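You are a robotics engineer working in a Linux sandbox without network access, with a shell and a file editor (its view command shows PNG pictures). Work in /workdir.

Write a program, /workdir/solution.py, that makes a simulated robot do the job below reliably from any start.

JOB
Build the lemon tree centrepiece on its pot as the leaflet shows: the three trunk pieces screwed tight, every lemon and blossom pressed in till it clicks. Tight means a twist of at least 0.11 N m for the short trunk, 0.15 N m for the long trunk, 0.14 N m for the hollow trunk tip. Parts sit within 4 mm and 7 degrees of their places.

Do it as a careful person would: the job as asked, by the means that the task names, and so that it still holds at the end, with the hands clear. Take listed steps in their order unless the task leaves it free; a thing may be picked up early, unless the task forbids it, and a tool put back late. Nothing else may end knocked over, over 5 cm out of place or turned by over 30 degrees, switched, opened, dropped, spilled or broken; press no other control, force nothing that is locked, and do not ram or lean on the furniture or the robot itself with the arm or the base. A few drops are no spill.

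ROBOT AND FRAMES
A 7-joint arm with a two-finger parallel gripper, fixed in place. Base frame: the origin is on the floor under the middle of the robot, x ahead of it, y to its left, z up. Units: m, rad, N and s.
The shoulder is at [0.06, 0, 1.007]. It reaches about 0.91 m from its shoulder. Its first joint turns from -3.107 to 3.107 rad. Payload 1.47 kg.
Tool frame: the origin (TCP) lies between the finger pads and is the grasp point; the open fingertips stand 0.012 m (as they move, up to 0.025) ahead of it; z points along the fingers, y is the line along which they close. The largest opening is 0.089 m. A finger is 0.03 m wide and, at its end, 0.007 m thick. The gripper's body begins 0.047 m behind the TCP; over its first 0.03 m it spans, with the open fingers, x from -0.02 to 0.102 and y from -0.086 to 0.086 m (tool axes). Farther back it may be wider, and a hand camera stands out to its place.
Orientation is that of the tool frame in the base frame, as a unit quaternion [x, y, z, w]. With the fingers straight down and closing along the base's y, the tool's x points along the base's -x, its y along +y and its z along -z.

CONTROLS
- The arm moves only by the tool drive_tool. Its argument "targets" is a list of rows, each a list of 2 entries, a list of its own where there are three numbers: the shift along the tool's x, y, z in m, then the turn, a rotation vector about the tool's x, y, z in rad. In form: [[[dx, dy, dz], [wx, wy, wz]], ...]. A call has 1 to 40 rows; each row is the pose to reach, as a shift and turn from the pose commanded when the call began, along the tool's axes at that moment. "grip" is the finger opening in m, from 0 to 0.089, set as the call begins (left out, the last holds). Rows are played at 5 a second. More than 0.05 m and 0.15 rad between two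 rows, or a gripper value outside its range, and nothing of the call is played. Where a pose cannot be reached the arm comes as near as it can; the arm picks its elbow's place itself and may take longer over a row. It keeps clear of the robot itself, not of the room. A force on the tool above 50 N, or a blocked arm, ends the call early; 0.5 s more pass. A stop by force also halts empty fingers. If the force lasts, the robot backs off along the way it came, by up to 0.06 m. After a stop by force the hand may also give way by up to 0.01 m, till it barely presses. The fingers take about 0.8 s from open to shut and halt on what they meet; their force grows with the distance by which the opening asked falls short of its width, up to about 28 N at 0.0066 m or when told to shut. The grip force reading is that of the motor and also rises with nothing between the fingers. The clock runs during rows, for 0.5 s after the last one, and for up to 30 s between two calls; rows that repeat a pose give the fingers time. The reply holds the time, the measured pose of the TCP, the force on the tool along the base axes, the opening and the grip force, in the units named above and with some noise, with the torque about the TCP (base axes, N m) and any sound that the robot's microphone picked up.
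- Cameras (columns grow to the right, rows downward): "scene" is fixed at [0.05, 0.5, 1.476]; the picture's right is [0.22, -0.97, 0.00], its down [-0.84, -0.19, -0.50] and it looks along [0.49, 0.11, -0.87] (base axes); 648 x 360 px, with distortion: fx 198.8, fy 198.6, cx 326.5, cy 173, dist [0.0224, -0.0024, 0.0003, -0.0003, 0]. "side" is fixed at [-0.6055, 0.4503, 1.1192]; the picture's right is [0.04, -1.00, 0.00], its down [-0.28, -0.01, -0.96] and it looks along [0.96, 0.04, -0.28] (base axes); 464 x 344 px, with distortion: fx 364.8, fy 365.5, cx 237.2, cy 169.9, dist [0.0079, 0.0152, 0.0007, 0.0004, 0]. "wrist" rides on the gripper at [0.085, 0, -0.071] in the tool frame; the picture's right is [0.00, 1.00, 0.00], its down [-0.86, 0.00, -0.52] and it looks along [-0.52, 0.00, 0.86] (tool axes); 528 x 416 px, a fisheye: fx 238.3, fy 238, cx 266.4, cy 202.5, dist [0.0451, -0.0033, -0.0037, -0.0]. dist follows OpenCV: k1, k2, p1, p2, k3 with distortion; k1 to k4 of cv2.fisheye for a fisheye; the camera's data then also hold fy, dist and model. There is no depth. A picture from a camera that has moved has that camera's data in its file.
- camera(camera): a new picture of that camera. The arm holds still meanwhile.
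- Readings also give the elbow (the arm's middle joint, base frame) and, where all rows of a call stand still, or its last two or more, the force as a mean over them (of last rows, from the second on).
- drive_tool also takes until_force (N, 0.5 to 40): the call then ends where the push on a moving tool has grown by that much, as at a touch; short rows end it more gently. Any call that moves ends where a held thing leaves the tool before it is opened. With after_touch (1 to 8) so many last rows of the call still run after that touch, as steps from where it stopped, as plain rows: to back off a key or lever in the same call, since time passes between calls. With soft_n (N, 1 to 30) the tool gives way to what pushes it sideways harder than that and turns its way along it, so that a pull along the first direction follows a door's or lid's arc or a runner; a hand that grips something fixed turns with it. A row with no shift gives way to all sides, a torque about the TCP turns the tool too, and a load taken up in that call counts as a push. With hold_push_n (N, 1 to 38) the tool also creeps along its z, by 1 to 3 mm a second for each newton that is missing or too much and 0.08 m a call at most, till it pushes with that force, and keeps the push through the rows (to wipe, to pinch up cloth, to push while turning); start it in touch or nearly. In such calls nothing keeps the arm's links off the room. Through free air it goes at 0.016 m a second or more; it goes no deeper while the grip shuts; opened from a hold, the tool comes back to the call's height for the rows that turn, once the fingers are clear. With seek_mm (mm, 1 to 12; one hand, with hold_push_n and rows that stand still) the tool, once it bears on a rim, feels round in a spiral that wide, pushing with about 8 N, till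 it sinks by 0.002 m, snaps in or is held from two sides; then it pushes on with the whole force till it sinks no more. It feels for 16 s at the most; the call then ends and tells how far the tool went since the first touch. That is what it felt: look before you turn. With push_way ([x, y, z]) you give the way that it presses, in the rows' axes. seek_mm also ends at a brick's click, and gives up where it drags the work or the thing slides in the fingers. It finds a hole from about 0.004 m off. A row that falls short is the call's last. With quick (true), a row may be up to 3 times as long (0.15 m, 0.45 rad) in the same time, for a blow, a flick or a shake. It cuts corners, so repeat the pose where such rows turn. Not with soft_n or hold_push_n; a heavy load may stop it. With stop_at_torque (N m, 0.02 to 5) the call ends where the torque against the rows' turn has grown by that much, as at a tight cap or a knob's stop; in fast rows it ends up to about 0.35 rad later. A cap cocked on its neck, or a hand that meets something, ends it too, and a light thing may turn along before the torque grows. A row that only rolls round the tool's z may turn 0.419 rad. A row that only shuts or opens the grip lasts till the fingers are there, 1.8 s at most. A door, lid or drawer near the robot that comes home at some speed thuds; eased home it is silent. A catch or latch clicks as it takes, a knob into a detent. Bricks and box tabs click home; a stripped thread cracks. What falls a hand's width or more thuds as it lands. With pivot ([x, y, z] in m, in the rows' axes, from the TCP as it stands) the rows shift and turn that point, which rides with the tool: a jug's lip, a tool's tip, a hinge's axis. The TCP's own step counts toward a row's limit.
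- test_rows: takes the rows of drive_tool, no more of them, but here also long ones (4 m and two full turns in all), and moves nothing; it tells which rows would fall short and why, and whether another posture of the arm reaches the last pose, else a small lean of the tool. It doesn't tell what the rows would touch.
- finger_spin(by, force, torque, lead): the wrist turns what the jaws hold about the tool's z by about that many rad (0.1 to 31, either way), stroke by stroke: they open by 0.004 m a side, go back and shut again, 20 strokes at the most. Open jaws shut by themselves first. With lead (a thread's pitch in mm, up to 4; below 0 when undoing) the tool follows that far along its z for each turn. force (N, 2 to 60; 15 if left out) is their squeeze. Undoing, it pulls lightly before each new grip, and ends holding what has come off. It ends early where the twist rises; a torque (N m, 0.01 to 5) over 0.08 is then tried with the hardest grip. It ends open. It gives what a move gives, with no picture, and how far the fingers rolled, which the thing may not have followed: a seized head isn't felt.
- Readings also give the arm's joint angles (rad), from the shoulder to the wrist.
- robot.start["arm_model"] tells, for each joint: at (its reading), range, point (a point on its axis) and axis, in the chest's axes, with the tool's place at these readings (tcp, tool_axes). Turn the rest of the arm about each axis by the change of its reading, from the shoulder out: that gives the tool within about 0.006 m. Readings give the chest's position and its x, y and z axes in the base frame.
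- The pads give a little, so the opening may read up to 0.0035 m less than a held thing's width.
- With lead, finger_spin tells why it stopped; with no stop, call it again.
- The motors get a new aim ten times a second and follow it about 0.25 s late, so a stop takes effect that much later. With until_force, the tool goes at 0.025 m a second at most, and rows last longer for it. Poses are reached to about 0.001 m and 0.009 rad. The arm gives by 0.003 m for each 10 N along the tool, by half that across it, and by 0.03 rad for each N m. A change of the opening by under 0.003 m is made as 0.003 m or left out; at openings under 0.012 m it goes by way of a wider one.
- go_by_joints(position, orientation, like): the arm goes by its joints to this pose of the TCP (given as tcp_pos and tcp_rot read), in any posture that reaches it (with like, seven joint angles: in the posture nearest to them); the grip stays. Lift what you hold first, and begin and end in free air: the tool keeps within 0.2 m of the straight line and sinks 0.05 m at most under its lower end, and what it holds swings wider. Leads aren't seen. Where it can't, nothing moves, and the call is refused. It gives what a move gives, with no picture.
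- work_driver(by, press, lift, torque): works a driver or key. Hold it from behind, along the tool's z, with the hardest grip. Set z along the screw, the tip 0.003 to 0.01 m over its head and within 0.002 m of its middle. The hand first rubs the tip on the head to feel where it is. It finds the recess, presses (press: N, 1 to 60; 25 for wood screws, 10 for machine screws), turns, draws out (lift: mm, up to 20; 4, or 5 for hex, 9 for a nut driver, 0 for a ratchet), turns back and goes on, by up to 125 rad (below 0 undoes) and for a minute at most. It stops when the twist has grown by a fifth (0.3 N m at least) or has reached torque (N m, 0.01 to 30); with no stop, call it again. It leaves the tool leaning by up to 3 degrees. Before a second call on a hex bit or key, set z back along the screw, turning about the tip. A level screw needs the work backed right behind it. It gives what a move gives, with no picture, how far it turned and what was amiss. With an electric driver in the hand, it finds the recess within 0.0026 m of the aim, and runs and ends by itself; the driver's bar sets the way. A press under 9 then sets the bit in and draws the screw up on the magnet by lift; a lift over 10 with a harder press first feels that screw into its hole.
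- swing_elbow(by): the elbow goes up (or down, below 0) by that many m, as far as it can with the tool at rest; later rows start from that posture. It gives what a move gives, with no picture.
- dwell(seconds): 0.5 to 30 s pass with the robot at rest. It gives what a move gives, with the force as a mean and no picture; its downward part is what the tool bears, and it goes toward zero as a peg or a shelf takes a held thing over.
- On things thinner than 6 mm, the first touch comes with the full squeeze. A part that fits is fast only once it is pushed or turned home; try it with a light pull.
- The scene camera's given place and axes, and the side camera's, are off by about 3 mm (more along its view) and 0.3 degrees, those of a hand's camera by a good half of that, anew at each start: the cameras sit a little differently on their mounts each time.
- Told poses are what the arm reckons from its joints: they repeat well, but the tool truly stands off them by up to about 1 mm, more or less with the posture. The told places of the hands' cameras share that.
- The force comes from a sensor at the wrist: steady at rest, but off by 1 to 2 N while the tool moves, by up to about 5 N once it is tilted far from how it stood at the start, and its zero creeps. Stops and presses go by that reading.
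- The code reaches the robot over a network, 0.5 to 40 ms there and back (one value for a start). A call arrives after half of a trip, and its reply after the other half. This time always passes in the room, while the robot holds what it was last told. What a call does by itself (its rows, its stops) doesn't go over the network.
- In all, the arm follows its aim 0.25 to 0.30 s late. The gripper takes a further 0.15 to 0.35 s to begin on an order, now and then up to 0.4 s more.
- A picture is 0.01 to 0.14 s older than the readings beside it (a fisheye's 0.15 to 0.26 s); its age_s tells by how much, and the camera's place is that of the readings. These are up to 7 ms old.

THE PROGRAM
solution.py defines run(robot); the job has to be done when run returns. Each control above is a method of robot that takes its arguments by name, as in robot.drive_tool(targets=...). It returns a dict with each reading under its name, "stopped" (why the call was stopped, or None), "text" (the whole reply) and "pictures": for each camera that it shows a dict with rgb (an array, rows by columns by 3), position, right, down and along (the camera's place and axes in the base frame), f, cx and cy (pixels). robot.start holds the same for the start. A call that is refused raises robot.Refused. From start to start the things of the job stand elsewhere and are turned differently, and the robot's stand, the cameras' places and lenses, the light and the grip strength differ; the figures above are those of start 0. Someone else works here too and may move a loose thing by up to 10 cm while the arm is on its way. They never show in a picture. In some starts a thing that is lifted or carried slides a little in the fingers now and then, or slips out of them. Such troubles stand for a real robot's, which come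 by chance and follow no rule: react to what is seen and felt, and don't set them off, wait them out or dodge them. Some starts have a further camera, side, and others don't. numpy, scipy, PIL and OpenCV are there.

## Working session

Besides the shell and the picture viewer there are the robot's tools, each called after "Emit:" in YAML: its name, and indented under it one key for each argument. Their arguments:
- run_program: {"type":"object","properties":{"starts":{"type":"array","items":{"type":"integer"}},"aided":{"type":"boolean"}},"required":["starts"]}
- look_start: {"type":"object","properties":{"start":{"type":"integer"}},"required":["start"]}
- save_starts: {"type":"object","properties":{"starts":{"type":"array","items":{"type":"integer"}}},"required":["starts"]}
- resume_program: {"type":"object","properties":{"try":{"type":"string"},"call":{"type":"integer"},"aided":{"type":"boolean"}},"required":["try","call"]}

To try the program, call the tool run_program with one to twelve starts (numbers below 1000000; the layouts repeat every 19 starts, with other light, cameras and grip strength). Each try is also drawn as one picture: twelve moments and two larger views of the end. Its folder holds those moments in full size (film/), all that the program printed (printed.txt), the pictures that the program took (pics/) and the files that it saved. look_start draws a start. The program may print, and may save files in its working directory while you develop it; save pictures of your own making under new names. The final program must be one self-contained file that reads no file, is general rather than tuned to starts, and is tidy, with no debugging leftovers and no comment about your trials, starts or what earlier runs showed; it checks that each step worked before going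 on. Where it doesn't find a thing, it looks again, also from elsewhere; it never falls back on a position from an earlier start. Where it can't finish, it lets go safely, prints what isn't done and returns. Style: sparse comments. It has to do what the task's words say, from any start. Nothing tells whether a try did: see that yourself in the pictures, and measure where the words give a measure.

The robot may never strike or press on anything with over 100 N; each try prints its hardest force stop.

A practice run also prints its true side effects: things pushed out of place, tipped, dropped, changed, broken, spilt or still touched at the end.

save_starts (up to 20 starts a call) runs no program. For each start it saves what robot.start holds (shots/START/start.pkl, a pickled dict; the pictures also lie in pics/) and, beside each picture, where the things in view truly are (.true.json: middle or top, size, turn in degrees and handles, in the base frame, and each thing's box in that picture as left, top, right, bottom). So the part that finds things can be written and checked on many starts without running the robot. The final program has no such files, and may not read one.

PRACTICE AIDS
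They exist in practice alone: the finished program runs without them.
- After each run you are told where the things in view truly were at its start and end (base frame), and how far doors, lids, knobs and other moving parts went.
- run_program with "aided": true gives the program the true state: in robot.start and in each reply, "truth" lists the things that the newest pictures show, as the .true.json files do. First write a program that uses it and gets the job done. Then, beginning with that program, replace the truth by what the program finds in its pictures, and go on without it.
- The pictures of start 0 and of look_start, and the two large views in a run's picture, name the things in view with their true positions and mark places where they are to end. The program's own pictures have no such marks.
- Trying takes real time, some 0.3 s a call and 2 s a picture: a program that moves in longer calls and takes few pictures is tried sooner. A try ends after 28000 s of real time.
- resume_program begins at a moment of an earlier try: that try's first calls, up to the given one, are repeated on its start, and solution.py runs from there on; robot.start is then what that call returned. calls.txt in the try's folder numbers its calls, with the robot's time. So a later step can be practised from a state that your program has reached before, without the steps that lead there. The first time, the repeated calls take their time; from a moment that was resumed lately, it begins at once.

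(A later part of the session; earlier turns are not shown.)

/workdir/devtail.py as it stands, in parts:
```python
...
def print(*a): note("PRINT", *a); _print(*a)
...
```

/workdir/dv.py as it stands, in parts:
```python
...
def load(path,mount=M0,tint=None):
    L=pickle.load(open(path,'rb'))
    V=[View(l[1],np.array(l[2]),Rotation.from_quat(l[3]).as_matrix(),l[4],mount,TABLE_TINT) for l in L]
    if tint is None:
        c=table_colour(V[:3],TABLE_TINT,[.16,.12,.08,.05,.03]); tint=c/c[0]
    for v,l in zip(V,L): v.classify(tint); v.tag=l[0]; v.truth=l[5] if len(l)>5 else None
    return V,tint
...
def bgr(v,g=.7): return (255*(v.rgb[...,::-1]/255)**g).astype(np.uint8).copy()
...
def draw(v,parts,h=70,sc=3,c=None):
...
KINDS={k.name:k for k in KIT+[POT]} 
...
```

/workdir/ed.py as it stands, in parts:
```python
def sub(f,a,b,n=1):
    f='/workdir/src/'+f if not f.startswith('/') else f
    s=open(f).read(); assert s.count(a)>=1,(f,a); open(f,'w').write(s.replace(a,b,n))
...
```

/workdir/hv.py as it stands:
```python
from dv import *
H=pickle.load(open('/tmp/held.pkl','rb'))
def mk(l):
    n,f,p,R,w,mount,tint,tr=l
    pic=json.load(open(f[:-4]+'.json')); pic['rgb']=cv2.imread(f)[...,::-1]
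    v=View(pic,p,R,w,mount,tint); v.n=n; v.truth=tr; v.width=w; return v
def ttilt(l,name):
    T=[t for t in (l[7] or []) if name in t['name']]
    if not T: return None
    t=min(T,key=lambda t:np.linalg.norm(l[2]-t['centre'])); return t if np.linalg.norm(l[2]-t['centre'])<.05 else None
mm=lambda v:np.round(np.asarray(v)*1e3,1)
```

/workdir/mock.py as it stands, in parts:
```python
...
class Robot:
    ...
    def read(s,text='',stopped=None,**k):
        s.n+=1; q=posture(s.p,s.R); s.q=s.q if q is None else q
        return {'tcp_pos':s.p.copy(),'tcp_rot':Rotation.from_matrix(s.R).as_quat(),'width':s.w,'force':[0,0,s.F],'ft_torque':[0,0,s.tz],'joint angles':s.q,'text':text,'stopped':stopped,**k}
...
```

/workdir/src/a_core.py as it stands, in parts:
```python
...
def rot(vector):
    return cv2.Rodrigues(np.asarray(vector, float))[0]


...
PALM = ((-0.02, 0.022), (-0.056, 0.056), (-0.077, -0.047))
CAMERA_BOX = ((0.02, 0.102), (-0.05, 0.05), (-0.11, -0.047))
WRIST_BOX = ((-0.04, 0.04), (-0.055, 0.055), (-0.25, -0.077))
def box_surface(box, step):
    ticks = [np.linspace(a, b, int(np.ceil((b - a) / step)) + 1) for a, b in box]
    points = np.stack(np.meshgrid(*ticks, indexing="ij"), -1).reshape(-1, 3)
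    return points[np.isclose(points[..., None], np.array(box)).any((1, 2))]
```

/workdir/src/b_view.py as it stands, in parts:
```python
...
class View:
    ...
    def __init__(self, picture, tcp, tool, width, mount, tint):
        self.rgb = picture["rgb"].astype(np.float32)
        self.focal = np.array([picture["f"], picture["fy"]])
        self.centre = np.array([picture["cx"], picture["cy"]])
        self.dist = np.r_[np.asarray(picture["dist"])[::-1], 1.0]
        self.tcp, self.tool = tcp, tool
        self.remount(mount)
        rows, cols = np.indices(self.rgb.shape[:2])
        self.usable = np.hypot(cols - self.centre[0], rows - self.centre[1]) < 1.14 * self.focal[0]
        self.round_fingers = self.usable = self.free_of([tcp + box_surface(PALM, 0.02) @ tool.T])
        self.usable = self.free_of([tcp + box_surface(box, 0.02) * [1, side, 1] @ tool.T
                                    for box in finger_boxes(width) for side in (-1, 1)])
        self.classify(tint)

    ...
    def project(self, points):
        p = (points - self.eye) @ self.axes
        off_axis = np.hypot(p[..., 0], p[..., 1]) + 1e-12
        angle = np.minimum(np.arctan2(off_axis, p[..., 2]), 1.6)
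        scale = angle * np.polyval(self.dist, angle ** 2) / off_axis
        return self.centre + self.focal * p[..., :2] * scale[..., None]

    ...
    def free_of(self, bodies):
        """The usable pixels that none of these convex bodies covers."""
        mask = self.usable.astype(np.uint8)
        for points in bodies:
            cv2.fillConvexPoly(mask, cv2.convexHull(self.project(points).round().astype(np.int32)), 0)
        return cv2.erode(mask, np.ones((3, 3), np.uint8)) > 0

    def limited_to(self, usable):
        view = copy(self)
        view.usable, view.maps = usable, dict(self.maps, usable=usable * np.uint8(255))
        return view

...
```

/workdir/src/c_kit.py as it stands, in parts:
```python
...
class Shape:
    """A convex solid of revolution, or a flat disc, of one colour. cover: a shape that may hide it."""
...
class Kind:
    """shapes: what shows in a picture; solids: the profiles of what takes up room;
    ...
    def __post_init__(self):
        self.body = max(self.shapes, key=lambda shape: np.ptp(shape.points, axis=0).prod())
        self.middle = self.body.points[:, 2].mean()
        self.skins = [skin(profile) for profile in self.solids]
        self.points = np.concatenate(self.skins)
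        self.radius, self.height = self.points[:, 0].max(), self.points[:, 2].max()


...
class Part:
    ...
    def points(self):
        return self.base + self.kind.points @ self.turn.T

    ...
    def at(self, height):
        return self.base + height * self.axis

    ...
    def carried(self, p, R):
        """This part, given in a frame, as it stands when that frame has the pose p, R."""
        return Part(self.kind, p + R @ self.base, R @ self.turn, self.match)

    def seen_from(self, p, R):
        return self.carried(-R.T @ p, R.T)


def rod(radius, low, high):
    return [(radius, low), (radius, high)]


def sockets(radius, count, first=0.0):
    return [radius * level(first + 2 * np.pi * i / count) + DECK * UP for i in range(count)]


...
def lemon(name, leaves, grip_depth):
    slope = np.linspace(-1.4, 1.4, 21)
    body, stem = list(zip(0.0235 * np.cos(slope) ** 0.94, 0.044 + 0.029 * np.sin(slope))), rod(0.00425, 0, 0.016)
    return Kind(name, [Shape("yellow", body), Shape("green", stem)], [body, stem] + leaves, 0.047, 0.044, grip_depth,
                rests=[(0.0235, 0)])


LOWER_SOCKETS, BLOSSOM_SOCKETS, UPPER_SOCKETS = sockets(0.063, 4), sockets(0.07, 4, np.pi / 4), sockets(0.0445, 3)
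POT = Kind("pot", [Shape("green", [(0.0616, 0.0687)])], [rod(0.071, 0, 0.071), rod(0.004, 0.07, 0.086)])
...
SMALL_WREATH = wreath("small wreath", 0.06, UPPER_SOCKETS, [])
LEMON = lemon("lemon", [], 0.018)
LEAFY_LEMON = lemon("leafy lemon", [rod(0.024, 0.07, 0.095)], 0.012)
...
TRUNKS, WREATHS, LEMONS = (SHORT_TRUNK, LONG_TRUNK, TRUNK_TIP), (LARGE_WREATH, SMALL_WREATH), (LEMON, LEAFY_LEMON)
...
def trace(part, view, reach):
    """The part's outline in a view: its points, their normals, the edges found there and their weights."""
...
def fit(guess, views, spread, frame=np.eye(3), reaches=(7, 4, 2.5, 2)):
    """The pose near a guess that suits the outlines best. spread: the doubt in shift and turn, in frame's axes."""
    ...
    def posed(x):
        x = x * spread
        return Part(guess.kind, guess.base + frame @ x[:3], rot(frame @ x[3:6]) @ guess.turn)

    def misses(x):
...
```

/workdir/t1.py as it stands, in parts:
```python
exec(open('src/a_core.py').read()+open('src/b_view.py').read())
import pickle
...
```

View /workdir/v/a.png

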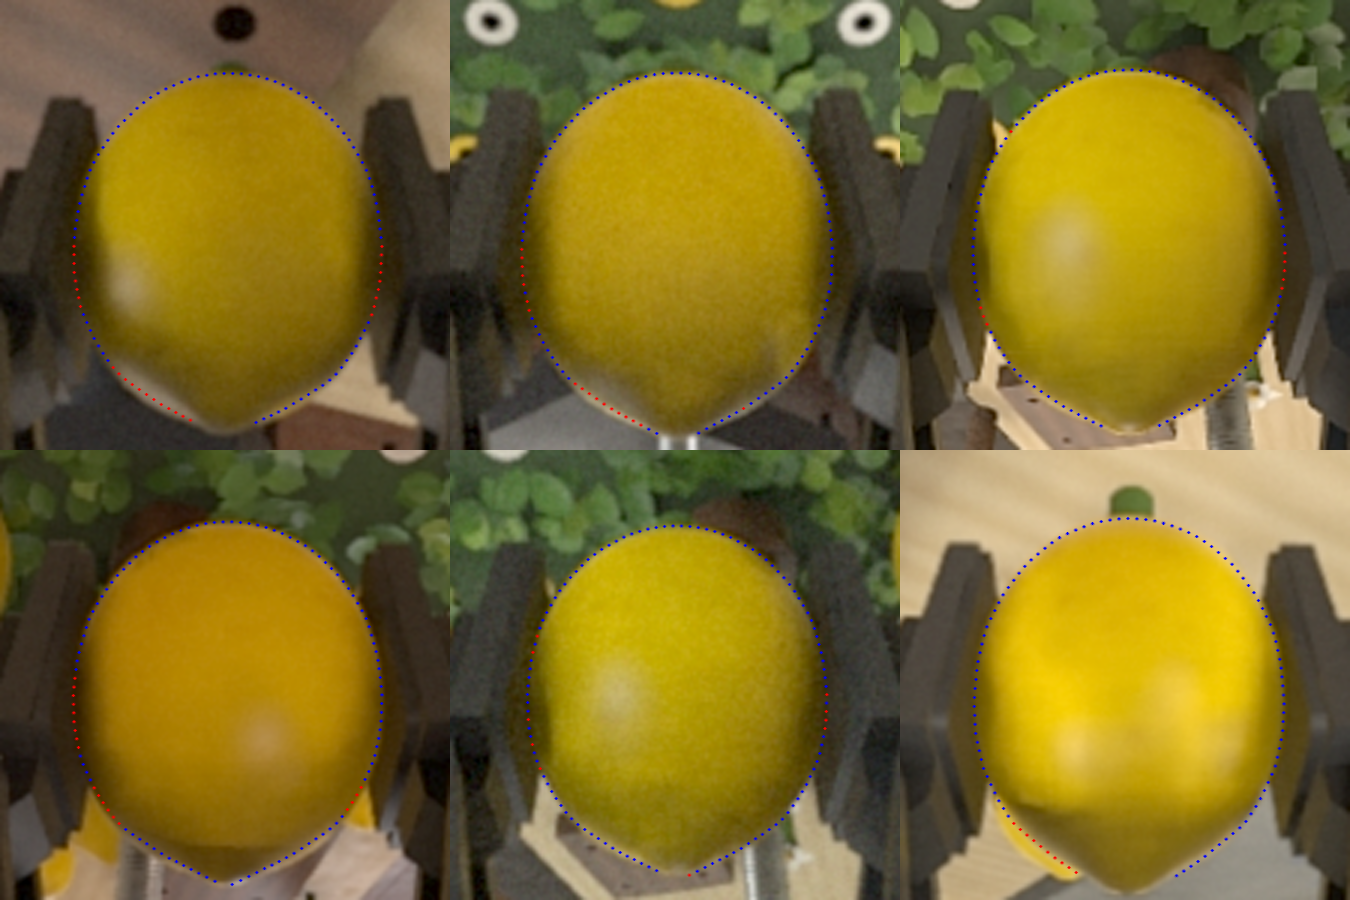

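```bash
cd /workdir && cp -r src /tmp/src024 && cat > /tmp/a.py <<'E'
from hv import *
# replay the old in-hand tracking to get the foot that pecking found, in the tool frame
out=[]
for c in H:
    K=KINDS[c['kind']]
    if c['ptilt']!='0.0' and K is not LEAFY_LEMON or 'grip' not in c or abs(c['tilt'])>.8 or '024' not in c['run']: continue
    if c['base'][2]>.755 or K in WREATHS: continue
    held=Part(K,c['base']).seen_from(c['grip'],c['lastR']); c['held']=held; c['olds']=[]
    for l in c['looks']:
        view=mk(l)
        guess, close = held.carried(view.tcp, view.tool), view.limited_to(view.round_fingers)
        firm = fit(guess, [close], [0.0003, 0.0003, 0.0003, 0.004, 0.006, 0.01], view.tool, reaches=(3, 2, 2))
        slid = fit(guess, [close], [0.002, 0.0005, 0.004, 0.005, 0.05, 0.01], view.tool, reaches=(12, 7, 4, 2.5, 2))
        held=(slid if slid.match > firm.match + 0.08 else firm).seen_from(view.tcp, view.tool); c['olds'].append(held.base)
    c['true']=None if c['foot'] is None else held.base-(c['foot']*[1,1,0])@view.tool
    c['held']=(c['held'].base,c['held'].turn); out.append(c)
pickle.dump(out,open('/tmp/held2.pkl','wb')); print(len(out))
E
python3 -c "exec(open('/tmp/a.py').read())"
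python3 - <<'E'
import sys; sys.path.insert(0,'/workdir')
from ed import *
sub('c_kit','''    body, stem = list(zip(0.0235 * np.cos(slope) ** 0.94, 0.044 + 0.029 * np.sin(slope))), rod(0.00425, 0, 0.016)
''','''    body = list(zip(0.0235 * np.cos(slope) ** 0.94, 0.044 + 0.029 * np.sin(slope))) + [(0.002, 0.0775)]
    stem = rod(0.00425, 0, 0.016)
''')
sub('c_kit','slope = np.linspace(-1.4, 1.4, 21)','slope = np.linspace(-1.4, 0.98, 18)')
sub('c_kit','''        return Part(guess.kind, guess.base + frame @ x[:3], rot(frame @ x[3:6]) @ guess.turn)
''','''        turn = rot(frame @ x[3:6]) @ guess.turn
        return Part(guess.kind, guess.base + frame @ x[:3] + guess.kind.grip_height * (guess.axis - turn[:, 2]), turn)
''')
sub('c_kit','self.middle = self.body.points[:, 2].mean()','self.middle = self.body.points[:, 2].mean()')
E
cat ed.py; grep -n "\.middle" src/*.py | wc -l
```

```text
109
def sub(f,a,b,n=1):
    f='/workdir/src/'+f if not f.startswith('/') else f
    s=open(f).read(); assert s.count(a)>=1,(f,a); open(f,'w').write(s.replace(a,b,n))
def cut(f,a,b,new):
    f='/workdir/src/'+f if not f.startswith('/') else f
    s=open(f).read(); i=s.index(a); j=s.index(b,i) if b else len(s); open(f,'w').write(s[:i]+new+s[j:])
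11Traceback (most recent call last):
  File "<stdin>", line 3, in <module>
  File "/workdir/ed.py", line 3, in sub
    s=open(f).read(); assert s.count(a)>=1,(f,a); open(f,'w').write(s.replace(a,b,n))
      ~~~~^^^
FileNotFoundError: [Errno 2] No such file or directory: '/workdir/src/c_kit'
```

```bash
cd /workdir && python3 - <<'E'
from ed import *
sub('c_kit.py','''    body, stem = list(zip(0.0235 * np.cos(slope) ** 0.94, 0.044 + 0.029 * np.sin(slope))), rod(0.00425, 0, 0.016)
''','''    body = list(zip(0.0235 * np.cos(slope) ** 0.94, 0.044 + 0.029 * np.sin(slope))) + [(0.002, 0.0775)]
    stem = rod(0.00425, 0, 0.016)
''')
sub('c_kit.py','slope = np.linspace(-1.4, 1.4, 21)','slope = np.linspace(-1.4, 0.98, 18)')
sub('c_kit.py','''        return Part(guess.kind, guess.base + frame @ x[:3], rot(frame @ x[3:6]) @ guess.turn)
''','''        turn = rot(frame @ x[3:6]) @ guess.turn
        return Part(guess.kind, guess.base + frame @ x[:3] + guess.kind.grip_height * (guess.axis - turn[:, 2]), turn)
''')
sub('c_kit.py','''        self.middle = self.body.points[:, 2].mean()
''','''        radii, heights = np.array(self.body.profile).T
        self.middle = np.average(heights, weights=radii ** 2)
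''')
E
cat > /tmp/a.py <<'E'
from hv import *
import sys
H=pickle.load(open('/tmp/held2.pkl','rb'))
print(LEMON.middle)
E0=[];E1=[]
for c in H:
    K=KINDS[c['kind']]
    if K not in LEMONS: continue
    held=h0=Part(K,*c['held']); s=''
    for l in c['looks'][:3]:
        view=mk(l); guess, close = h0.carried(view.tcp, view.tool), view.limited_to(view.round_fingers)
        f=fit(guess,[close],[.0007,.0003,.001,.04,.02,.0],view.tool,reaches=(7,4,2.5,2)); held=f.seen_from(view.tcp,view.tool)
        t=ttilt(l,'lemon'); s+=' %s t%s m%.2f'%(mm(held.base-h0.base)[:2],t and t['tilt'],f.match)
    if c['true'] is not None:
        E0.append((c['olds'][-1]-c['true'])[:2]);E1.append((held.base-c['true'])[:2])
    print(c['run'][-2:],c['n0'],c['kind'][:5],c['tilt'],s,'true',None if c['true'] is None else mm(c['true']-h0.base)[:2],'p',c['pecks'])
for E in E0,E1: print(mm(np.mean(E,0)),mm(np.std(E,0)),mm(np.median(np.abs(E),0)))
E
python3 -c "exec(open('/tmp/a.py').read())" | sed -E 's/ +/ /g; s/\[ /[/g; s/ \]/]/g'
```

```text
0.04317144614812549
51 306 lemon -0.0 [0.1 -0.1] t0 m0.64 [-0.5 -1.] t0 m0.48 [0.5 0.9] t0 m0.52 true [-0.3 -0.6] p 1
51 367 lemon -0.0 [-0.9 0.8] t0 m0.55 [-0.6 0.7] t0 m0.53 [-0.7 0.4] t0 m0.56 true [-0.9 0.4] p 1
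51 426 lemon -0.0 [-1.2 1.3] t1 m0.60 [-1. -0.4] t1 m0.49 [-1.2 -0.9] t1 m0.51 true [-1.2 1.] p 2
51 490 lemon -0.0 [-1. -0.2] t0 m0.50 [-1.3 0.5] t0 m0.56 [-1.5 -0.7] t0 m0.59 true [-0.5 -0.1] p 2
52 104 lemon -0.0 [0.3 -0.] t0 m0.48 true None p 0
52 542 lemon -0.0 [-0.6 1.7] t1 m0.52 [0.4 1.9] t3 m0.61 [0.5 1.] t3 m0.60 true [-0.1 3.1] p 40
52 874 lemon -0.0 [0. -0.1] t1 m0.53 [-0.2 -0.2] t1 m0.50 [-0.4 -1.] t1 m0.54 true [0.2 1.4] p 1
52 929 lemon -0.0 [-0.5 2.4] t0 m0.41 [0.1 3.9] t5 m0.58 [-0.5 3.5] t5 m0.54 true None p 44
53 305 lemon 0.15 [-0.5 1.] t1 m0.51 [-0.2 1.6] t1 m0.42 [-0.1 1.3] t1 m0.42 true [-0.8 0.8] p 1
53 364 lemon -0.0 [-0.6 2.1] t0 m0.48 [-0.6 -0.7] t1 m0.53 [-0.7 -0.9] t1 m0.48 true [-0.4 1.5] p 1
53 428 lemon -0.0 [-1. 0.6] t1 m0.52 [-0.6 -0.] t1 m0.43 [-0.1 0.7] t1 m0.51 true [-0.6 1.] p 2
53 491 lemon -0.0 [-0.7 2.4] t1 m0.52 [-0.3 0.1] t0 m0.56 [-0.4 0.8] t1 m0.52 true [0.3 0.9] p 1
53 989 lemon -0.0 [-0.4 0.2] t0 m0.42 [-0.9 -0.6] t0 m0.46 [-0.9 -0.2] t0 m0.41 true [-0.3 -0.1] p 1
53 1571 lemon -0.0 [-1. 2.1] t0 m0.37 [0.7 0.2] t0 m0.40 [1. 0.3] t1 m0.39 true [-0.8 -0.2] p 3
53 1641 leafy -0.0 [-0.7 -0.8] tNone m0.34 [-0.5 0.9] tNone m0.36 [-0.1 0.6] tNone m0.33 true [-0.4 -2.] p 38
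54 94 lemon -0.0 [0.1 1.2] t0 m0.50 true None p 0
54 399 lemon 0.15 [-0.7 0.7] t0 m0.50 [3. -0.5] t0 m0.50 [2.8 0.5] t4 m0.52 true [3.9 0.7] p 8
54 503 lemon -0.0 [0.4 0.] t0 m0.56 [0.7 0.1] t0 m0.55 [0.8 -0.5] t0 m0.52 true [-0.4 -0.3] p 3
54 575 lemon -0.0 [-0.3 -0.1] t0 m0.66 [-0.3 -1.8] t0 m0.50 [-0.2 -1.9] t0 m0.48 true [0.5 0.4] p 1
54 636 lemon -0.0 [-0.4 -0.4] t0 m0.42 [-0.3 1.3] t0 m0.64 [-0.4 0.1] t0 m0.52 true [-0. -0.4] p 1
54 1131 lemon -0.75 [0.2 0.1] t0 m0.60 [3.8 0.3] t2 m0.38 [3.6 -0.3] t6 m0.37 true None p 0
54 1296 lemon -0.52 [0.4 0.1] t0 m0.68 [1.1 -0.] t0 m0.52 [1. -0.1] t0 m0.59 true [-1. -0.1] p 7
55 101 lemon -0.0 [0.2 -0.1] t1 m0.52 true None p 0
55 487 lemon -0.0 [-0.1 0.9] t0 m0.53 [0. -0.4] t0 m0.46 [0.2 -0.1] t0 m0.44 true [-0.5 -0.4] p 1
55 538 lemon -0.0 [-0.1 0.1] t0 m0.49 [-0.1 -0.5] t1 m0.52 [-0.1 -0.6] t1 m0.53 true [-0.8 -0.6] p 3
55 609 lemon -0.0 [-0.6 -0.9] t1 m0.48 [-0.6 -1.8] t1 m0.55 [-0.6 -2.3] t1 m0.53 true [-0.3 -0.] p 2
55 677 lemon -0.0 [0.1 -0.1] t0 m0.50 [-0.1 2.1] t1 m0.38 [0.3 3.4] t1 m0.39 true [-0.1 2.] p 4
55 1349 lemon -0.0 [-0.3 0.5] t0 m0.45 [-0.5 0.6] t3 m0.48 [-0.4 0.9] t3 m0.43 true [-1.2 2.9] p 35
55 1648 lemon -0.0 [-0. -0.7] t0 m0.51 [-0.4 -0.9] t0 m0.53 [-0.2 -1.1] t0 m0.48 true [-0.7 -0.9] p 3
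55 1862 leafy -0.0 [-0.2 2.5] tNone m0.42 [-0.1 1.2] tNone m0.38 [0.1 0.7] tNone m0.40 true None p 44
56 75 lemon -0.0 [-1. -2.1] t0 m0.48 [-0.5 -0.4] t0 m0.37 [-0.1 -0.4] t0 m0.29 true None p 0
56 337 lemon -0.0 [-0.8 -2.4] t0 m0.41 [-0.6 -0.7] t1 m0.48 [-0.6 -1.2] t1 m0.44 true [-0.1 -0.6] p 1
56 401 lemon -0.0 [0.2 1.4] t0 m0.40 [-0. -0.1] t1 m0.48 [0.5 0.2] t1 m0.46 true [-0.3 0.3] p 1
56 456 lemon -0.0 [-0.5 -0.4] t0 m0.53 [-0.5 -1.3] t0 m0.52 [-0.6 -1.4] t0 m0.54 true [-0.7 0.8] p 2
56 520 lemon -0.0 [-0.8 0.] t1 m0.61 [-0.7 1.8] t1 m0.55 [-1.1 0.8] t1 m0.47 true [-0.1 0.4] p 1
56 1234 lemon -0.0 [-1.1 2.2] t1 m0.36 [-0.6 -0.6] t1 m0.43 [-0.8 -1.1] t1 m0.44 true [-1.3 0.2] p 1
56 1411 lemon -0.0 [0. 0.] t0 m0.39 [-0.1 -0.4] t0 m0.39 [-0.4 0.4] t1 m0.41 true [-0. 0.] p 1
56 1464 leafy -0.0 [-0.1 -0.9] tNone m0.39 [-0.7 0.2] tNone m0.38 [-0.3 0.6] tNone m0.24 true [-0.2 -0.6] p 1
61 76 lemon -0.0 [-0.5 -0.5] t0 m0.53 [-0.5 -0.3] t0 m0.42 [-0.2 0.] t0 m0.39 true None p 0
61 388 lemon -0.0 [-0.1 -1.5] t0 m0.50 [0. -0.8] t0 m0.45 [-0.2 -1.] t0 m0.45 true [-0.5 -0.1] p 1
61 446 lemon -0.0 [0.3 0.4] t0 m0.47 [-0.3 -1.7] t0 m0.49 [0.4 -0.7] t0 m0.56 true [-0.2 -0.6] p 1
61 510 lemon -0.0 [-0.3 0.3] t0 m0.52 [-0.3 -1.] t0 m0.53 [-0.3 -1.6] t0 m0.56 true [0.1 0.5] p 1
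61 570 lemon -0.0 [0.8 -0.5] t0 m0.39 [-0.2 0.1] t0 m0.53 [-0.2 -0.4] t0 m0.49 true [0.7 0.1] p 1
61 1167 lemon -0.15 [-0.8 -0.8] t0 m0.46 [-1. -1.3] t0 m0.47 [-0.9 -1.1] t0 m0.41 true [-1.5 -0.8] p 2
61 1231 lemon -0.15 [-0.4 0.4] t0 m0.50 [-1.3 -0.4] t0 m0.49 [-0.7 -0.2] t0 m0.46 true [-0.4 0.9] p 1
61 1292 leafy -0.62 [-0.5 -0.2] tNone m0.28 [0.4 0.] tNone m0.13 [0.3 0.] tNone m0.13 true None p 0
61 1383 leafy -0.0 [0.2 0.8] tNone m0.36 [0.2 0.2] tNone m0.32 [0.6 -0.1] tNone m0.31 true [0. 0.7] p 1
62 104 lemon -0.0 [-0.9 -1.] t0 m0.45 true None p 0
62 129 leafy -0.15 [-0.5 -0.5] tNone m0.42 true None p 0
62 215 lemon -0.15 [-0.4 -0.7] t0 m0.50 [-0.4 -0.1] t0 m0.35 [-0.5 0.1] t0 m0.36 true None p 0
62 592 lemon -0.0 [-0. -0.8] t1 m0.61 [0.5 -1.1] t1 m0.60 [0.2 -1.] t1 m0.63 true [-0.2 -0.9] p 1
62 651 lemon -0.0 [-0.2 -0.1] t0 m0.60 [-0.3 -2.1] t0 m0.54 [-0.2 -1.9] t0 m0.53 true [0.2 0.] p 1
62 704 lemon -0.0 [-0.3 0.4] t0 m0.43 [-0.2 -0.5] t0 m0.48 [-0. -0.9] t0 m0.52 true [-0.4 0.4] p 2
62 1613 lemon -0.0 [0.1 -0.7] t0 m0.38 [1.1 -1.4] t2 m0.52 [1.1 -1.5] t2 m0.53 true [1.2 -0.8] p 1
62 1675 lemon -0.0 [-0.3 2.] t0 m0.30 [0. 2.2] t1 m0.45 [0.2 2.2] t1 m0.45 true [-0.8 0.7] p 6
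62 1766 lemon -0.0 [-0.4 0.2] t0 m0.45 [-0.4 -0.5] t0 m0.57 [-0.4 -0.5] t0 m0.54 true [-0.3 0.7] p 2
[0.5 -0.2] [0.6 0.8] [0.5 0.4]
[0.2 -0.5] [0.7 1.2] [0.5 0.6]
```

```bash
cd /workdir && python3 - <<'E'
from ed import *
sub('b_view.py','''self.free_of([tcp + box_surface(PALM, 0.02) @ tool.T])''','''self.free_of([tcp + box_surface(box, 0.02) @ tool.T for box in PALM_SLICES])''')
sub('a_core.py','''CAMERA_BOX =''','''PALM_SLICES = [(PALM[0], (y, y + 0.028), PALM[2]) for y in (-0.056, -0.028, 0, 0.028)]
CAMERA_BOX =''')
sub('c_kit.py','''    return Kind(name, [Shape("yellow", body), Shape("green", stem)], [body, stem] + leaves, 0.047, 0.044, grip_depth,
                rests=[(0.0235, 0)])''','''    peel = Shape("yellow", body)
    return Kind(name, [peel, Shape("green", stem, cover=peel)], [body, stem] + leaves, 0.047, 0.044, grip_depth,
                rests=[(0.0235, 0)])''')
E
python3 -c "exec(open('/tmp/a.py').read())" | sed -E 's/ +/ /g; s/\[ /[/g; s/ \]/]/g' | awk '{p=$NF} (p>=4 && / p /) || !/ p /'
cat > /tmp/b.py <<'E'
from hv import *
H=pickle.load(open('/tmp/held2.pkl','rb')); ims=[]
for c in H:
    if (c['run'][-2:],c['n0']) in [('52',542),('55',1349),('54',575),('55',609),('62',651),('56',456)]:
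        K=KINDS[c['kind']]; h0=Part(K,*c['held'])
        view=mk(c['looks'][2]); guess, close = h0.carried(view.tcp, view.tool), view.limited_to(view.round_fingers)
        f=fit(guess,[close],[.0007,.0003,.001,.04,.02,.0],view.tool,reaches=(7,4,2.5,2))
        im=draw(close,[f],75,3,close.project(f.at(.042)))
        P,N,E,W=trace(f,close,2); x,y=np.clip(close.project(f.at(.042)),75,[528-75,416-75]).astype(int)
        r=((E-close.project(f.base+P@f.turn.T))*N).sum(1)
        for e,n,q,w in zip(E,N,r,W):
            a=(e-[x-75,y-75]+.5)*3; b=a+n*q*30
            if w>.3: cv2.line(im,tuple(a.astype(int).tolist()),tuple(b.astype(int).tolist()),(255,0,255),1)
        cv2.putText(im,'%s %d'%(c['run'][-2:],c['n0']),(5,20),0,.7,(0,0,255),2); ims.append(im)
cv2.imwrite('v/a.png',np.vstack([np.hstack(ims[:3]),np.hstack(ims[3:])]))
E
python3 -c "exec(open('/tmp/b.py').read())"
```

```text
0.04317144614812549
52 542 lemon -0.0 [-0.7 1.] t1 m0.59 [0.4 1.8] t3 m0.66 [0.5 1.] t3 m0.66 true [-0.1 3.1] p 40
52 929 lemon -0.0 [-0.8 2.8] t0 m0.49 [-0.2 3.7] t5 m0.64 [-0.5 3.5] t5 m0.63 true None p 44
53 1641 leafy -0.0 [-0.7 -0.8] tNone m0.39 [-0.5 0.9] tNone m0.42 [-0.1 0.6] tNone m0.39 true [-0.4 -2.] p 38
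54 399 lemon 0.15 [-0.7 0.7] t0 m0.51 [2.9 -0.7] t0 m0.56 [2.8 0.5] t4 m0.58 true [3.9 0.7] p 8
54 1296 lemon -0.52 [0.4 0.1] t0 m0.80 [1.1 -0.] t0 m0.62 [1. -0.1] t0 m0.70 true [-1. -0.1] p 7
55 677 lemon -0.0 [0.1 -0.1] t0 m0.53 [-0.5 1.] t1 m0.50 [0.3 3.4] t1 m0.45 true [-0.1 2.] p 4
55 1349 lemon -0.0 [-0.3 0.4] t0 m0.47 [-0.5 0.6] t3 m0.53 [-0.5 0.7] t3 m0.51 true [-1.2 2.9] p 35
55 1862 leafy -0.0 [-0.2 2.5] tNone m0.49 [-0.1 1.2] tNone m0.45 [0.1 0.7] tNone m0.47 true None p 44
62 1675 lemon -0.0 [-0.5 2.1] t0 m0.36 [0. 2.2] t1 m0.53 [0.2 2.2] t1 m0.52 true [-0.8 0.7] p 6
[0.5 -0.2] [0.6 0.8] [0.5 0.4]
[0.1 -0.6] [0.7 1.1] [0.5 0.7]
```

View /workdir/v/a.png

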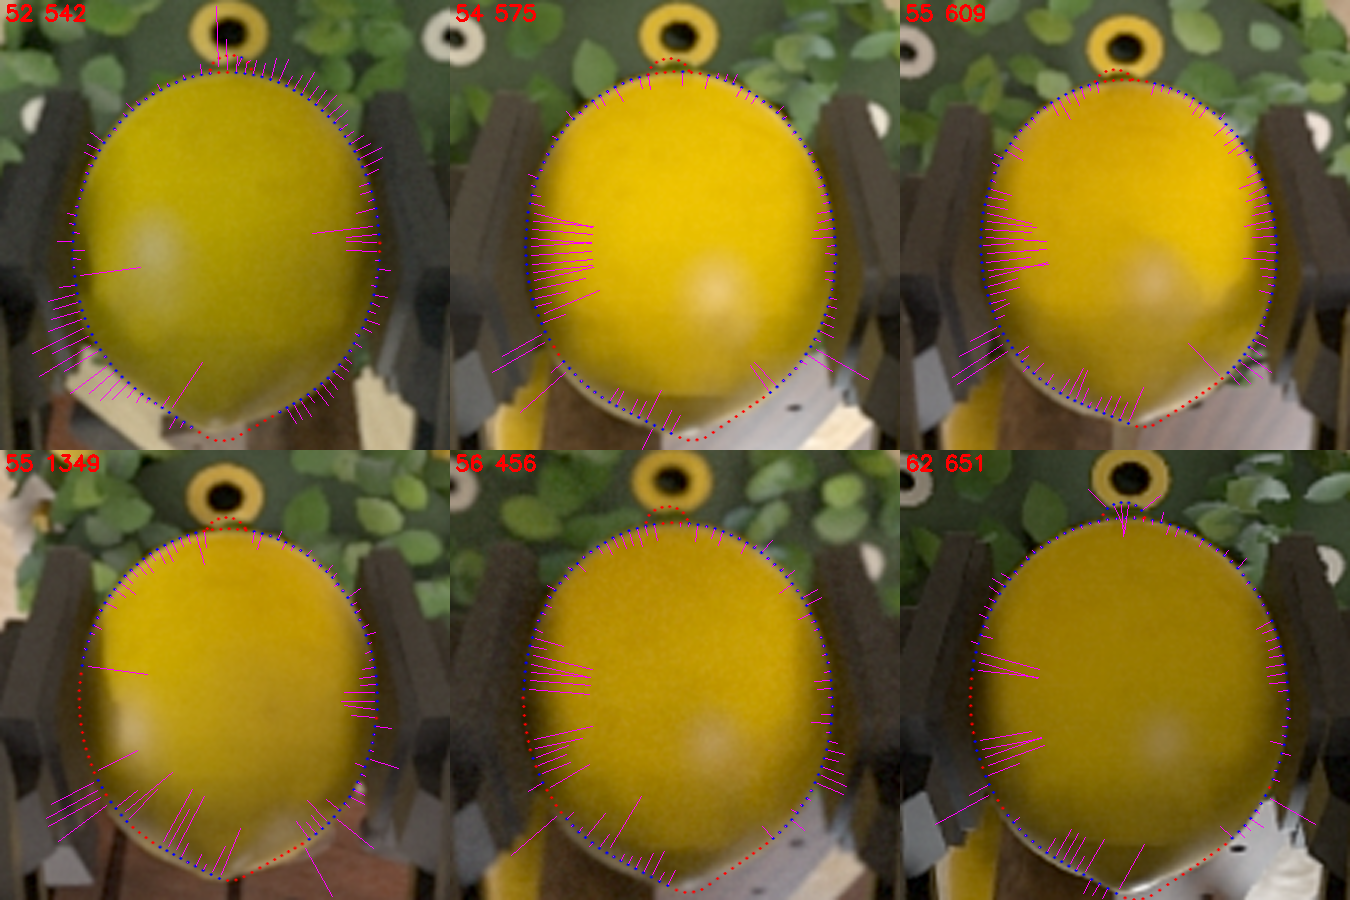

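```bash
cd /workdir && cat > /tmp/a.py <<'E'
from hv import *
H=pickle.load(open('/tmp/held2.pkl','rb'))
for names in (['lemon','leafy lemon'],['blossom'],['short trunk','long trunk','trunk tip']):
  E={}
  for c in H:
    K=KINDS[c['kind']]
    if c['kind'] not in names or c['true'] is None: continue
    h0=Part(K,*c['held']); s=''
    view=mk(c['looks'][min(2,len(c['looks'])-1)]); guess, close = h0.carried(view.tcp, view.tool), view.limited_to(view.round_fingers)
    R={'none':h0.base,'old':c['olds'][-1]}; M={}
    for nm,sp,re in (('firm',[.0003,.0003,.0003,.004,.006,.01],(3,2,2)),('mid',[.0007,.0003,.001,.01,.01,.0],(5,3,2,2)),('free',[.002,.0005,.004,.04,.04,.0],(12,7,4,2.5,2))):
        f=fit(guess,[close],sp,view.tool,reaches=re); R[nm]=f.seen_from(view.tcp,view.tool).base; M[nm]=f.match
    for k,b in R.items(): E.setdefault(k,[]).append((b-c['true'])[:2])
    if K not in LEMONS: print(c['run'][-2:],c['n0'],c['kind'][:5],c['tilt'],'true',mm(c['true']-h0.base)[:2],'p',c['pecks'],*['%s %s %.2f'%(k,mm(R[k]-h0.base),M[k]) for k in ('firm','free')])
  for k,e in E.items(): print(names[0],k,mm(np.median(e,0)),mm(np.std(e,0)),mm(np.median(np.abs(e-np.median(e,0)),0)))
E
python3 -c "exec(open('/tmp/a.py').read())" | sed -E 's/ +/ /g; s/\[ /[/g; s/ \]/]/g'
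```

```text
lemon none [0.3 -0.2] [0.8 1.] [0.3 0.6]
lemon old [0.5 -0.1] [0.6 0.8] [0.3 0.4]
lemon firm [0.4 -0.1] [0.8 0.8] [0.3 0.4]
lemon mid [0.3 -0.1] [0.6 0.8] [0.3 0.4]
lemon free [-0.7 -0.3] [1.1 0.8] [0.7 0.4]
51 555 bloss 0.3 true [-0.6 0.6] p 5 firm [-0. -0.1 -0.] 0.21 free [2.7 -0.9 0.9] 0.20
51 639 bloss 0.3 true [-1.5 -0.5] p 2 firm [-0.1 0. -0.1] 0.27 free [2.9 -0. -2.1] 0.30
51 704 bloss 0.3 true [-1.1 0.5] p 1 firm [0. 0.1 0.1] 0.32 free [2.4 0.6 -1.2] 0.34
51 764 bloss 0.3 true [0.6 0.3] p 3 firm [0.1 -0.1 0.1] 0.30 free [0.5 -0.1 0.1] 0.30
53 551 bloss -0.3 true [0.1 -1.3] p 2 firm [0. -0. 0.] 0.30 free [-0.1 0. 0.3] 0.34
53 618 bloss 0.3 true [-0.6 -0.4] p 3 firm [-0. 0.1 -0.] 0.22 free [2. 0.1 2.7] 0.21
53 690 bloss 0.3 true [1.4 -0.1] p 1 firm [0.1 -0.1 0.1] 0.36 free [0.9 -0.4 0.1] 0.38
53 748 bloss -0.3 true [-0.7 -0.8] p 1 firm [-0. 0. 0.] 0.32 free [-1. -0.2 0.1] 0.33
54 694 bloss 0.3 true [-0.2 0.1] p 2 firm [0. -0.1 0.] 0.15 free [1.8 -0.7 -0.8] 0.22
54 756 bloss 0.3 true [0.6 0.5] p 1 firm [-0. 0.1 -0.1] 0.40 free [0.9 -0. -0.9] 0.36
54 813 bloss 0.3 true [-0.1 -0.3] p 1 firm [0.1 -0.1 0.] 0.29 free [1.2 -0.4 -0.7] 0.33
54 871 bloss 0.3 true [-0. -0.] p 3 firm [-0. 0. -0.1] 0.39 free [0.7 -0.1 -0.9] 0.36
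55 992 bloss 0.3 true [-0.5 0.] p 3 firm [0. -0.2 0.] 0.21 free [2.3 -0.6 0.3] 0.22
55 1063 bloss 0.3 true [-1.1 -0.5] p 1 firm [0. 0. 0.] 0.23 free [2.2 -0.3 -0.9] 0.27
56 579 bloss 0.3 true [0.4 -0.] p 2 firm [0.1 -0.1 0.1] 0.28 free [0.6 -0.3 0.7] 0.27
56 644 bloss 0.3 true [-0.4 -0.1] p 1 firm [-0. -0.1 -0.] 0.39 free [1. -0.3 -0.8] 0.34
56 707 bloss 0.3 true [1. -1.] p 16 firm [-0. -0.1 -0.] 0.18 free [0.9 0.8 -0.6] 0.22
56 868 bloss 0.3 true [0.2 -0.3] p 6 firm [-0. -0.1 -0.1] 0.28 free [0.9 -0.8 -0.8] 0.31
61 627 bloss 0.3 true [0.1 0.1] p 2 firm [0. -0. 0.] 0.16 free [2.2 -0.3 1.7] 0.18
61 687 bloss 0.3 true [0. 0.5] p 1 firm [0. -0. 0.] 0.36 free [2.7 -0. -1.5] 0.40
61 743 bloss 0.3 true [-0.5 0.1] p 2 firm [-0. 0.1 -0.1] 0.25 free [0.2 -0.1 -0.5] 0.27
61 809 bloss 0.3 true [0. 0.1] p 2 firm [0.1 0. 0.] 0.31 free [0.8 -0.7 -0.4] 0.33
62 871 bloss 0.3 true [-1.4 0.4] p 8 firm [0.1 -0. 0.] 0.26 free [2.2 -0.3 2.9] 0.24
62 973 bloss -0.3 true [-0.7 -0.4] p 2 firm [-0.1 0. -0.1] 0.42 free [-0.2 -0.2 -0.3] 0.43
62 1037 bloss 0.3 true [0.5 -0.7] p 1 firm [0. -0.1 0.] 0.06 free [3.9 -0.5 -0.4] 0.23
blossom none [0.1 0.] [0.7 0.5] [0.5 0.3]
blossom old [-0.1 -0.1] [0.8 0.5] [0.5 0.3]
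blossom firm [0.2 -0.] [0.7 0.5] [0.4 0.4]
blossom mid [0.1 -0.] [0.7 0.5] [0.4 0.4]
blossom free [1.4 -0.2] [1.5 0.7] [1.3 0.3]
51 75 short -0.0 true [0.3 -0.5] p 1 firm [0. -0.2 0.] 0.52 free [-0.1 -0.2 0.5] 0.53
51 215 long -0.0 true [1. -0.3] p 1 firm [0.1 -0.3 0.] 0.34 free [-0. -0. 0.7] 0.36
52 263 short -0.0 true [0.2 -0.] p 1 firm [-0. -0.1 -0.] 0.63 free [-0.4 -0. 0.6] 0.64
52 400 long -0.0 true [-0. -0.2] p 1 firm [-0.1 -0. -0.1] 0.43 free [-0.3 -0.1 0.5] 0.42
53 75 short -0.0 true [-0.1 -0.6] p 1 firm [-0.2 -0.3 -0.2] 0.49 free [-0.6 -0.6 0.2] 0.51
53 214 long -0.0 true [-0.2 -0.3] p 1 firm [-0. 0. -0.1] 0.32 free [-0.4 0.3 0.7] 0.33
53 889 trunk -0.0 true [-0.6 -0.7] p 1 firm [0.1 0.2 0.1] 0.53 free [0. 0.4 0.3] 0.53
54 188 short -0.0 true [0.1 0.2] p 1 firm [0.1 0.2 0.1] 0.61 free [-0.2 0.3 0.9] 0.60
54 319 long -0.0 true [0. -0.2] p 1 firm [0.1 0.2 0.] 0.35 free [-0.3 0.6 1.] 0.39
54 1009 trunk 0.3 true [-1.7 -0.7] p 3 firm [0. -0.1 0.1] 0.67 free [-0.4 -0. 0.9] 0.67
55 215 short -0.0 true [1.4 -0.4] p 3 firm [0.3 -0.4 0.3] 0.51 free [0.2 -0.4 0.9] 0.54
55 382 long -0.0 true [0.4 -0.1] p 1 firm [-0. 0. -0.1] 0.35 free [-0.8 0.8 1.1] 0.39
55 1240 trunk -0.0 true [-0.8 -0.] p 1 firm [0.1 0.1 0.1] 0.73 free [-0.4 0. 0.7] 0.73
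56 111 short -0.0 true [-0.2 -0.8] p 2 firm [-0.1 -0.4 -0.1] 0.40 free [-0.7 -0.5 0.6] 0.45
56 252 long -0.0 true [-0.3 -0.2] p 1 firm [-0.1 0.3 -0.] 0.30 free [-0.7 1. 1.2] 0.29
56 1032 trunk 0.3 true [-0.2 0.7] p 1 firm [-0.1 0.1 -0.1] 0.54 free [-1. 0.2 0.8] 0.55
61 155 short -0.0 true [0.4 -0.3] p 1 firm [-0.1 -0.2 -0.] 0.53 free [-0.6 -0.1 0.5] 0.53
61 290 long -0.0 true [-0.7 -0.9] p 1 firm [-0. -0.7 -0.] 0.36 free [-0.4 -0.6 0.9] 0.43
61 943 trunk 0.15 true [0.1 -0.2] p 1 firm [-0.1 0.1 -0.] 0.72 free [-0.5 0.2 0.5] 0.72
62 256 short -0.0 true [0.2 0.5] p 1 firm [-0. 0.4 -0.] 0.50 free [-0.3 0.4 0.3] 0.49
62 418 long -0.0 true [0.4 -0.] p 1 firm [0. 0. -0.] 0.30 free [-0.9 0.4 1.] 0.29
62 1501 trunk -0.15 true [0.1 -0.6] p 1 firm [-0.1 -0.6 -0.2] 0.51 free [-0.3 -0.9 -0.3] 0.55
short trunk none [-0.1 0.3] [0.6 0.4] [0.3 0.2]
short trunk old [-0.2 0.1] [0.6 0.3] [0.2 0.2]
short trunk firm [-0.1 0.2] [0.6 0.3] [0.3 0.2]
short trunk mid [-0.1 0.2] [0.6 0.3] [0.3 0.2]
short trunk free [-0.4 0.3] [0.6 0.4] [0.2 0.3]
```

```bash
cd /workdir && cat > /tmp/b.py <<'E'
from hv import *
H=pickle.load(open('/tmp/held2.pkl','rb')); ims=[]
for c in H:
    if (c['run'][-2:],c['n0']) in [('51',555),('51',704),('53',551),('56',707),('62',871),('62',1037)]:
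      for k in 0,2:
        K=KINDS[c['kind']]; h0=Part(K,*c['held'])
        view=mk(c['looks'][k]); guess, close = h0.carried(view.tcp, view.tool), view.limited_to(view.round_fingers)
        im=draw(close,[guess],56,3,close.project(guess.at(.033)))
        cv2.putText(im,'%s %d'%(c['run'][-2:],c['n0']),(5,20),0,.7,(0,0,255),2); ims.append(im)
cv2.imwrite('v/a.png',np.vstack([np.hstack(ims[i:i+4]) for i in (0,4,8)]))
E
python3 -c "exec(open('/tmp/b.py').read())"
```

```text
(no output)
```

View /workdir/v/a.png

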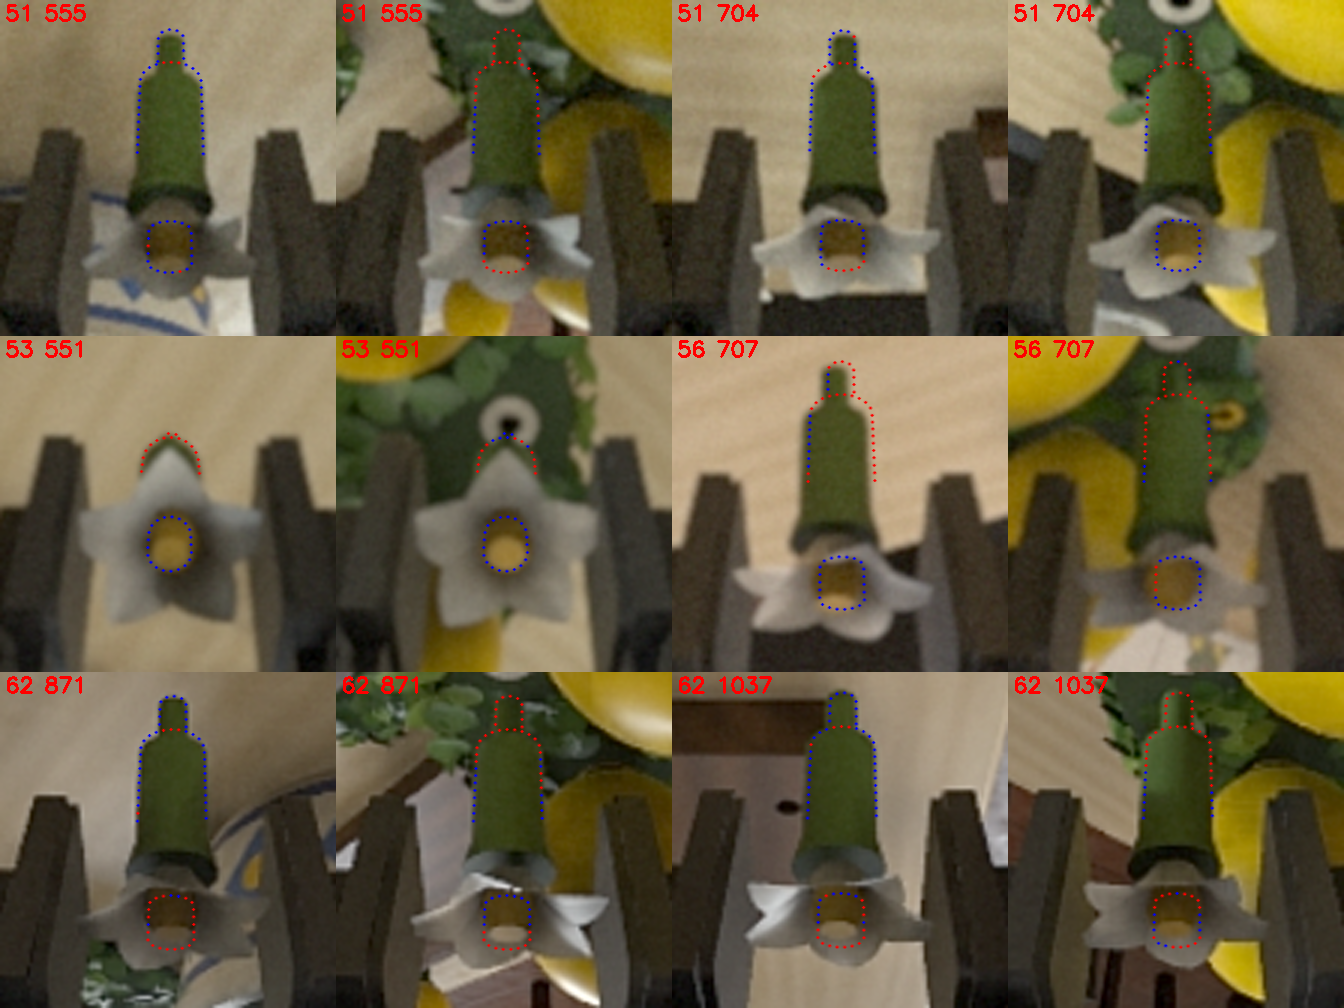

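```bash
cd /workdir && python3 - <<'E'
from ed import *
sub('c_kit.py','sockets(0.0445, 3)','sockets(0.044, 3)')
E
cat > /tmp/b.py <<'E'
from hv import *
ims=[]
for c in H:
    K=KINDS[c['kind']]
    if K in WREATHS and '024' in c['run'] and (K is SMALL_WREATH or c['run'][-2:] in ('51','62')):
      print(c['run'][-2:],c['n0'],c['kind'],c['tilt'],len(c['looks']),c['pecks'],c['foot'])
      for k in 0,min(2,len(c['looks'])-1):
        v=mk(c['looks'][k]); im=cv2.resize(bgr(v)[100:400,114:414],None,fx=1.1,fy=1.1,interpolation=cv2.INTER_CUBIC)
        cv2.putText(im,'%s %d'%(c['run'][-2:],v.n),(5,20),0,.7,(0,0,255),2); ims.append(im)
ims=ims[:16]; ims+=[ims[0]*0]*(16-len(ims))
cv2.imwrite('v/a.png',np.vstack([np.hstack(ims[i:i+4]) for i in (0,4,8,12)]))
E
python3 -c "exec(open('/tmp/b.py').read())"
```

```text
51 160 large wreath 0.0 3 1 [ 0.0004 -0.0001  0.0005]
51 833 small wreath -0.0 7 2 [ 0.0001 -0.0004  0.0412]
51 1013 small wreath 0.0 7 2 [0.0008 0.     0.0416]
51 1141 small wreath -0.0 5 16 None
53 804 small wreath 0.0 3 5 [-0.0013 -0.0007 -0.0003]
54 941 small wreath 0.0 3 1 [ 0.0006 -0.0002  0.0011]
55 1122 small wreath -0.0 3 10 [-0.0012  0.0011 -0.0014]
56 963 small wreath 0.0 3 2 [-0.0002 -0.0003 -0.0007]
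61 875 small wreath -0.0 3 1 [-0.0004 -0.0001  0.0001]
62 361 large wreath -0.0 3 1 [-0.0001  0.0002  0.    ]
62 1425 small wreath 0.0 3 1 [-0.0002 -0.0002  0.0001]
```

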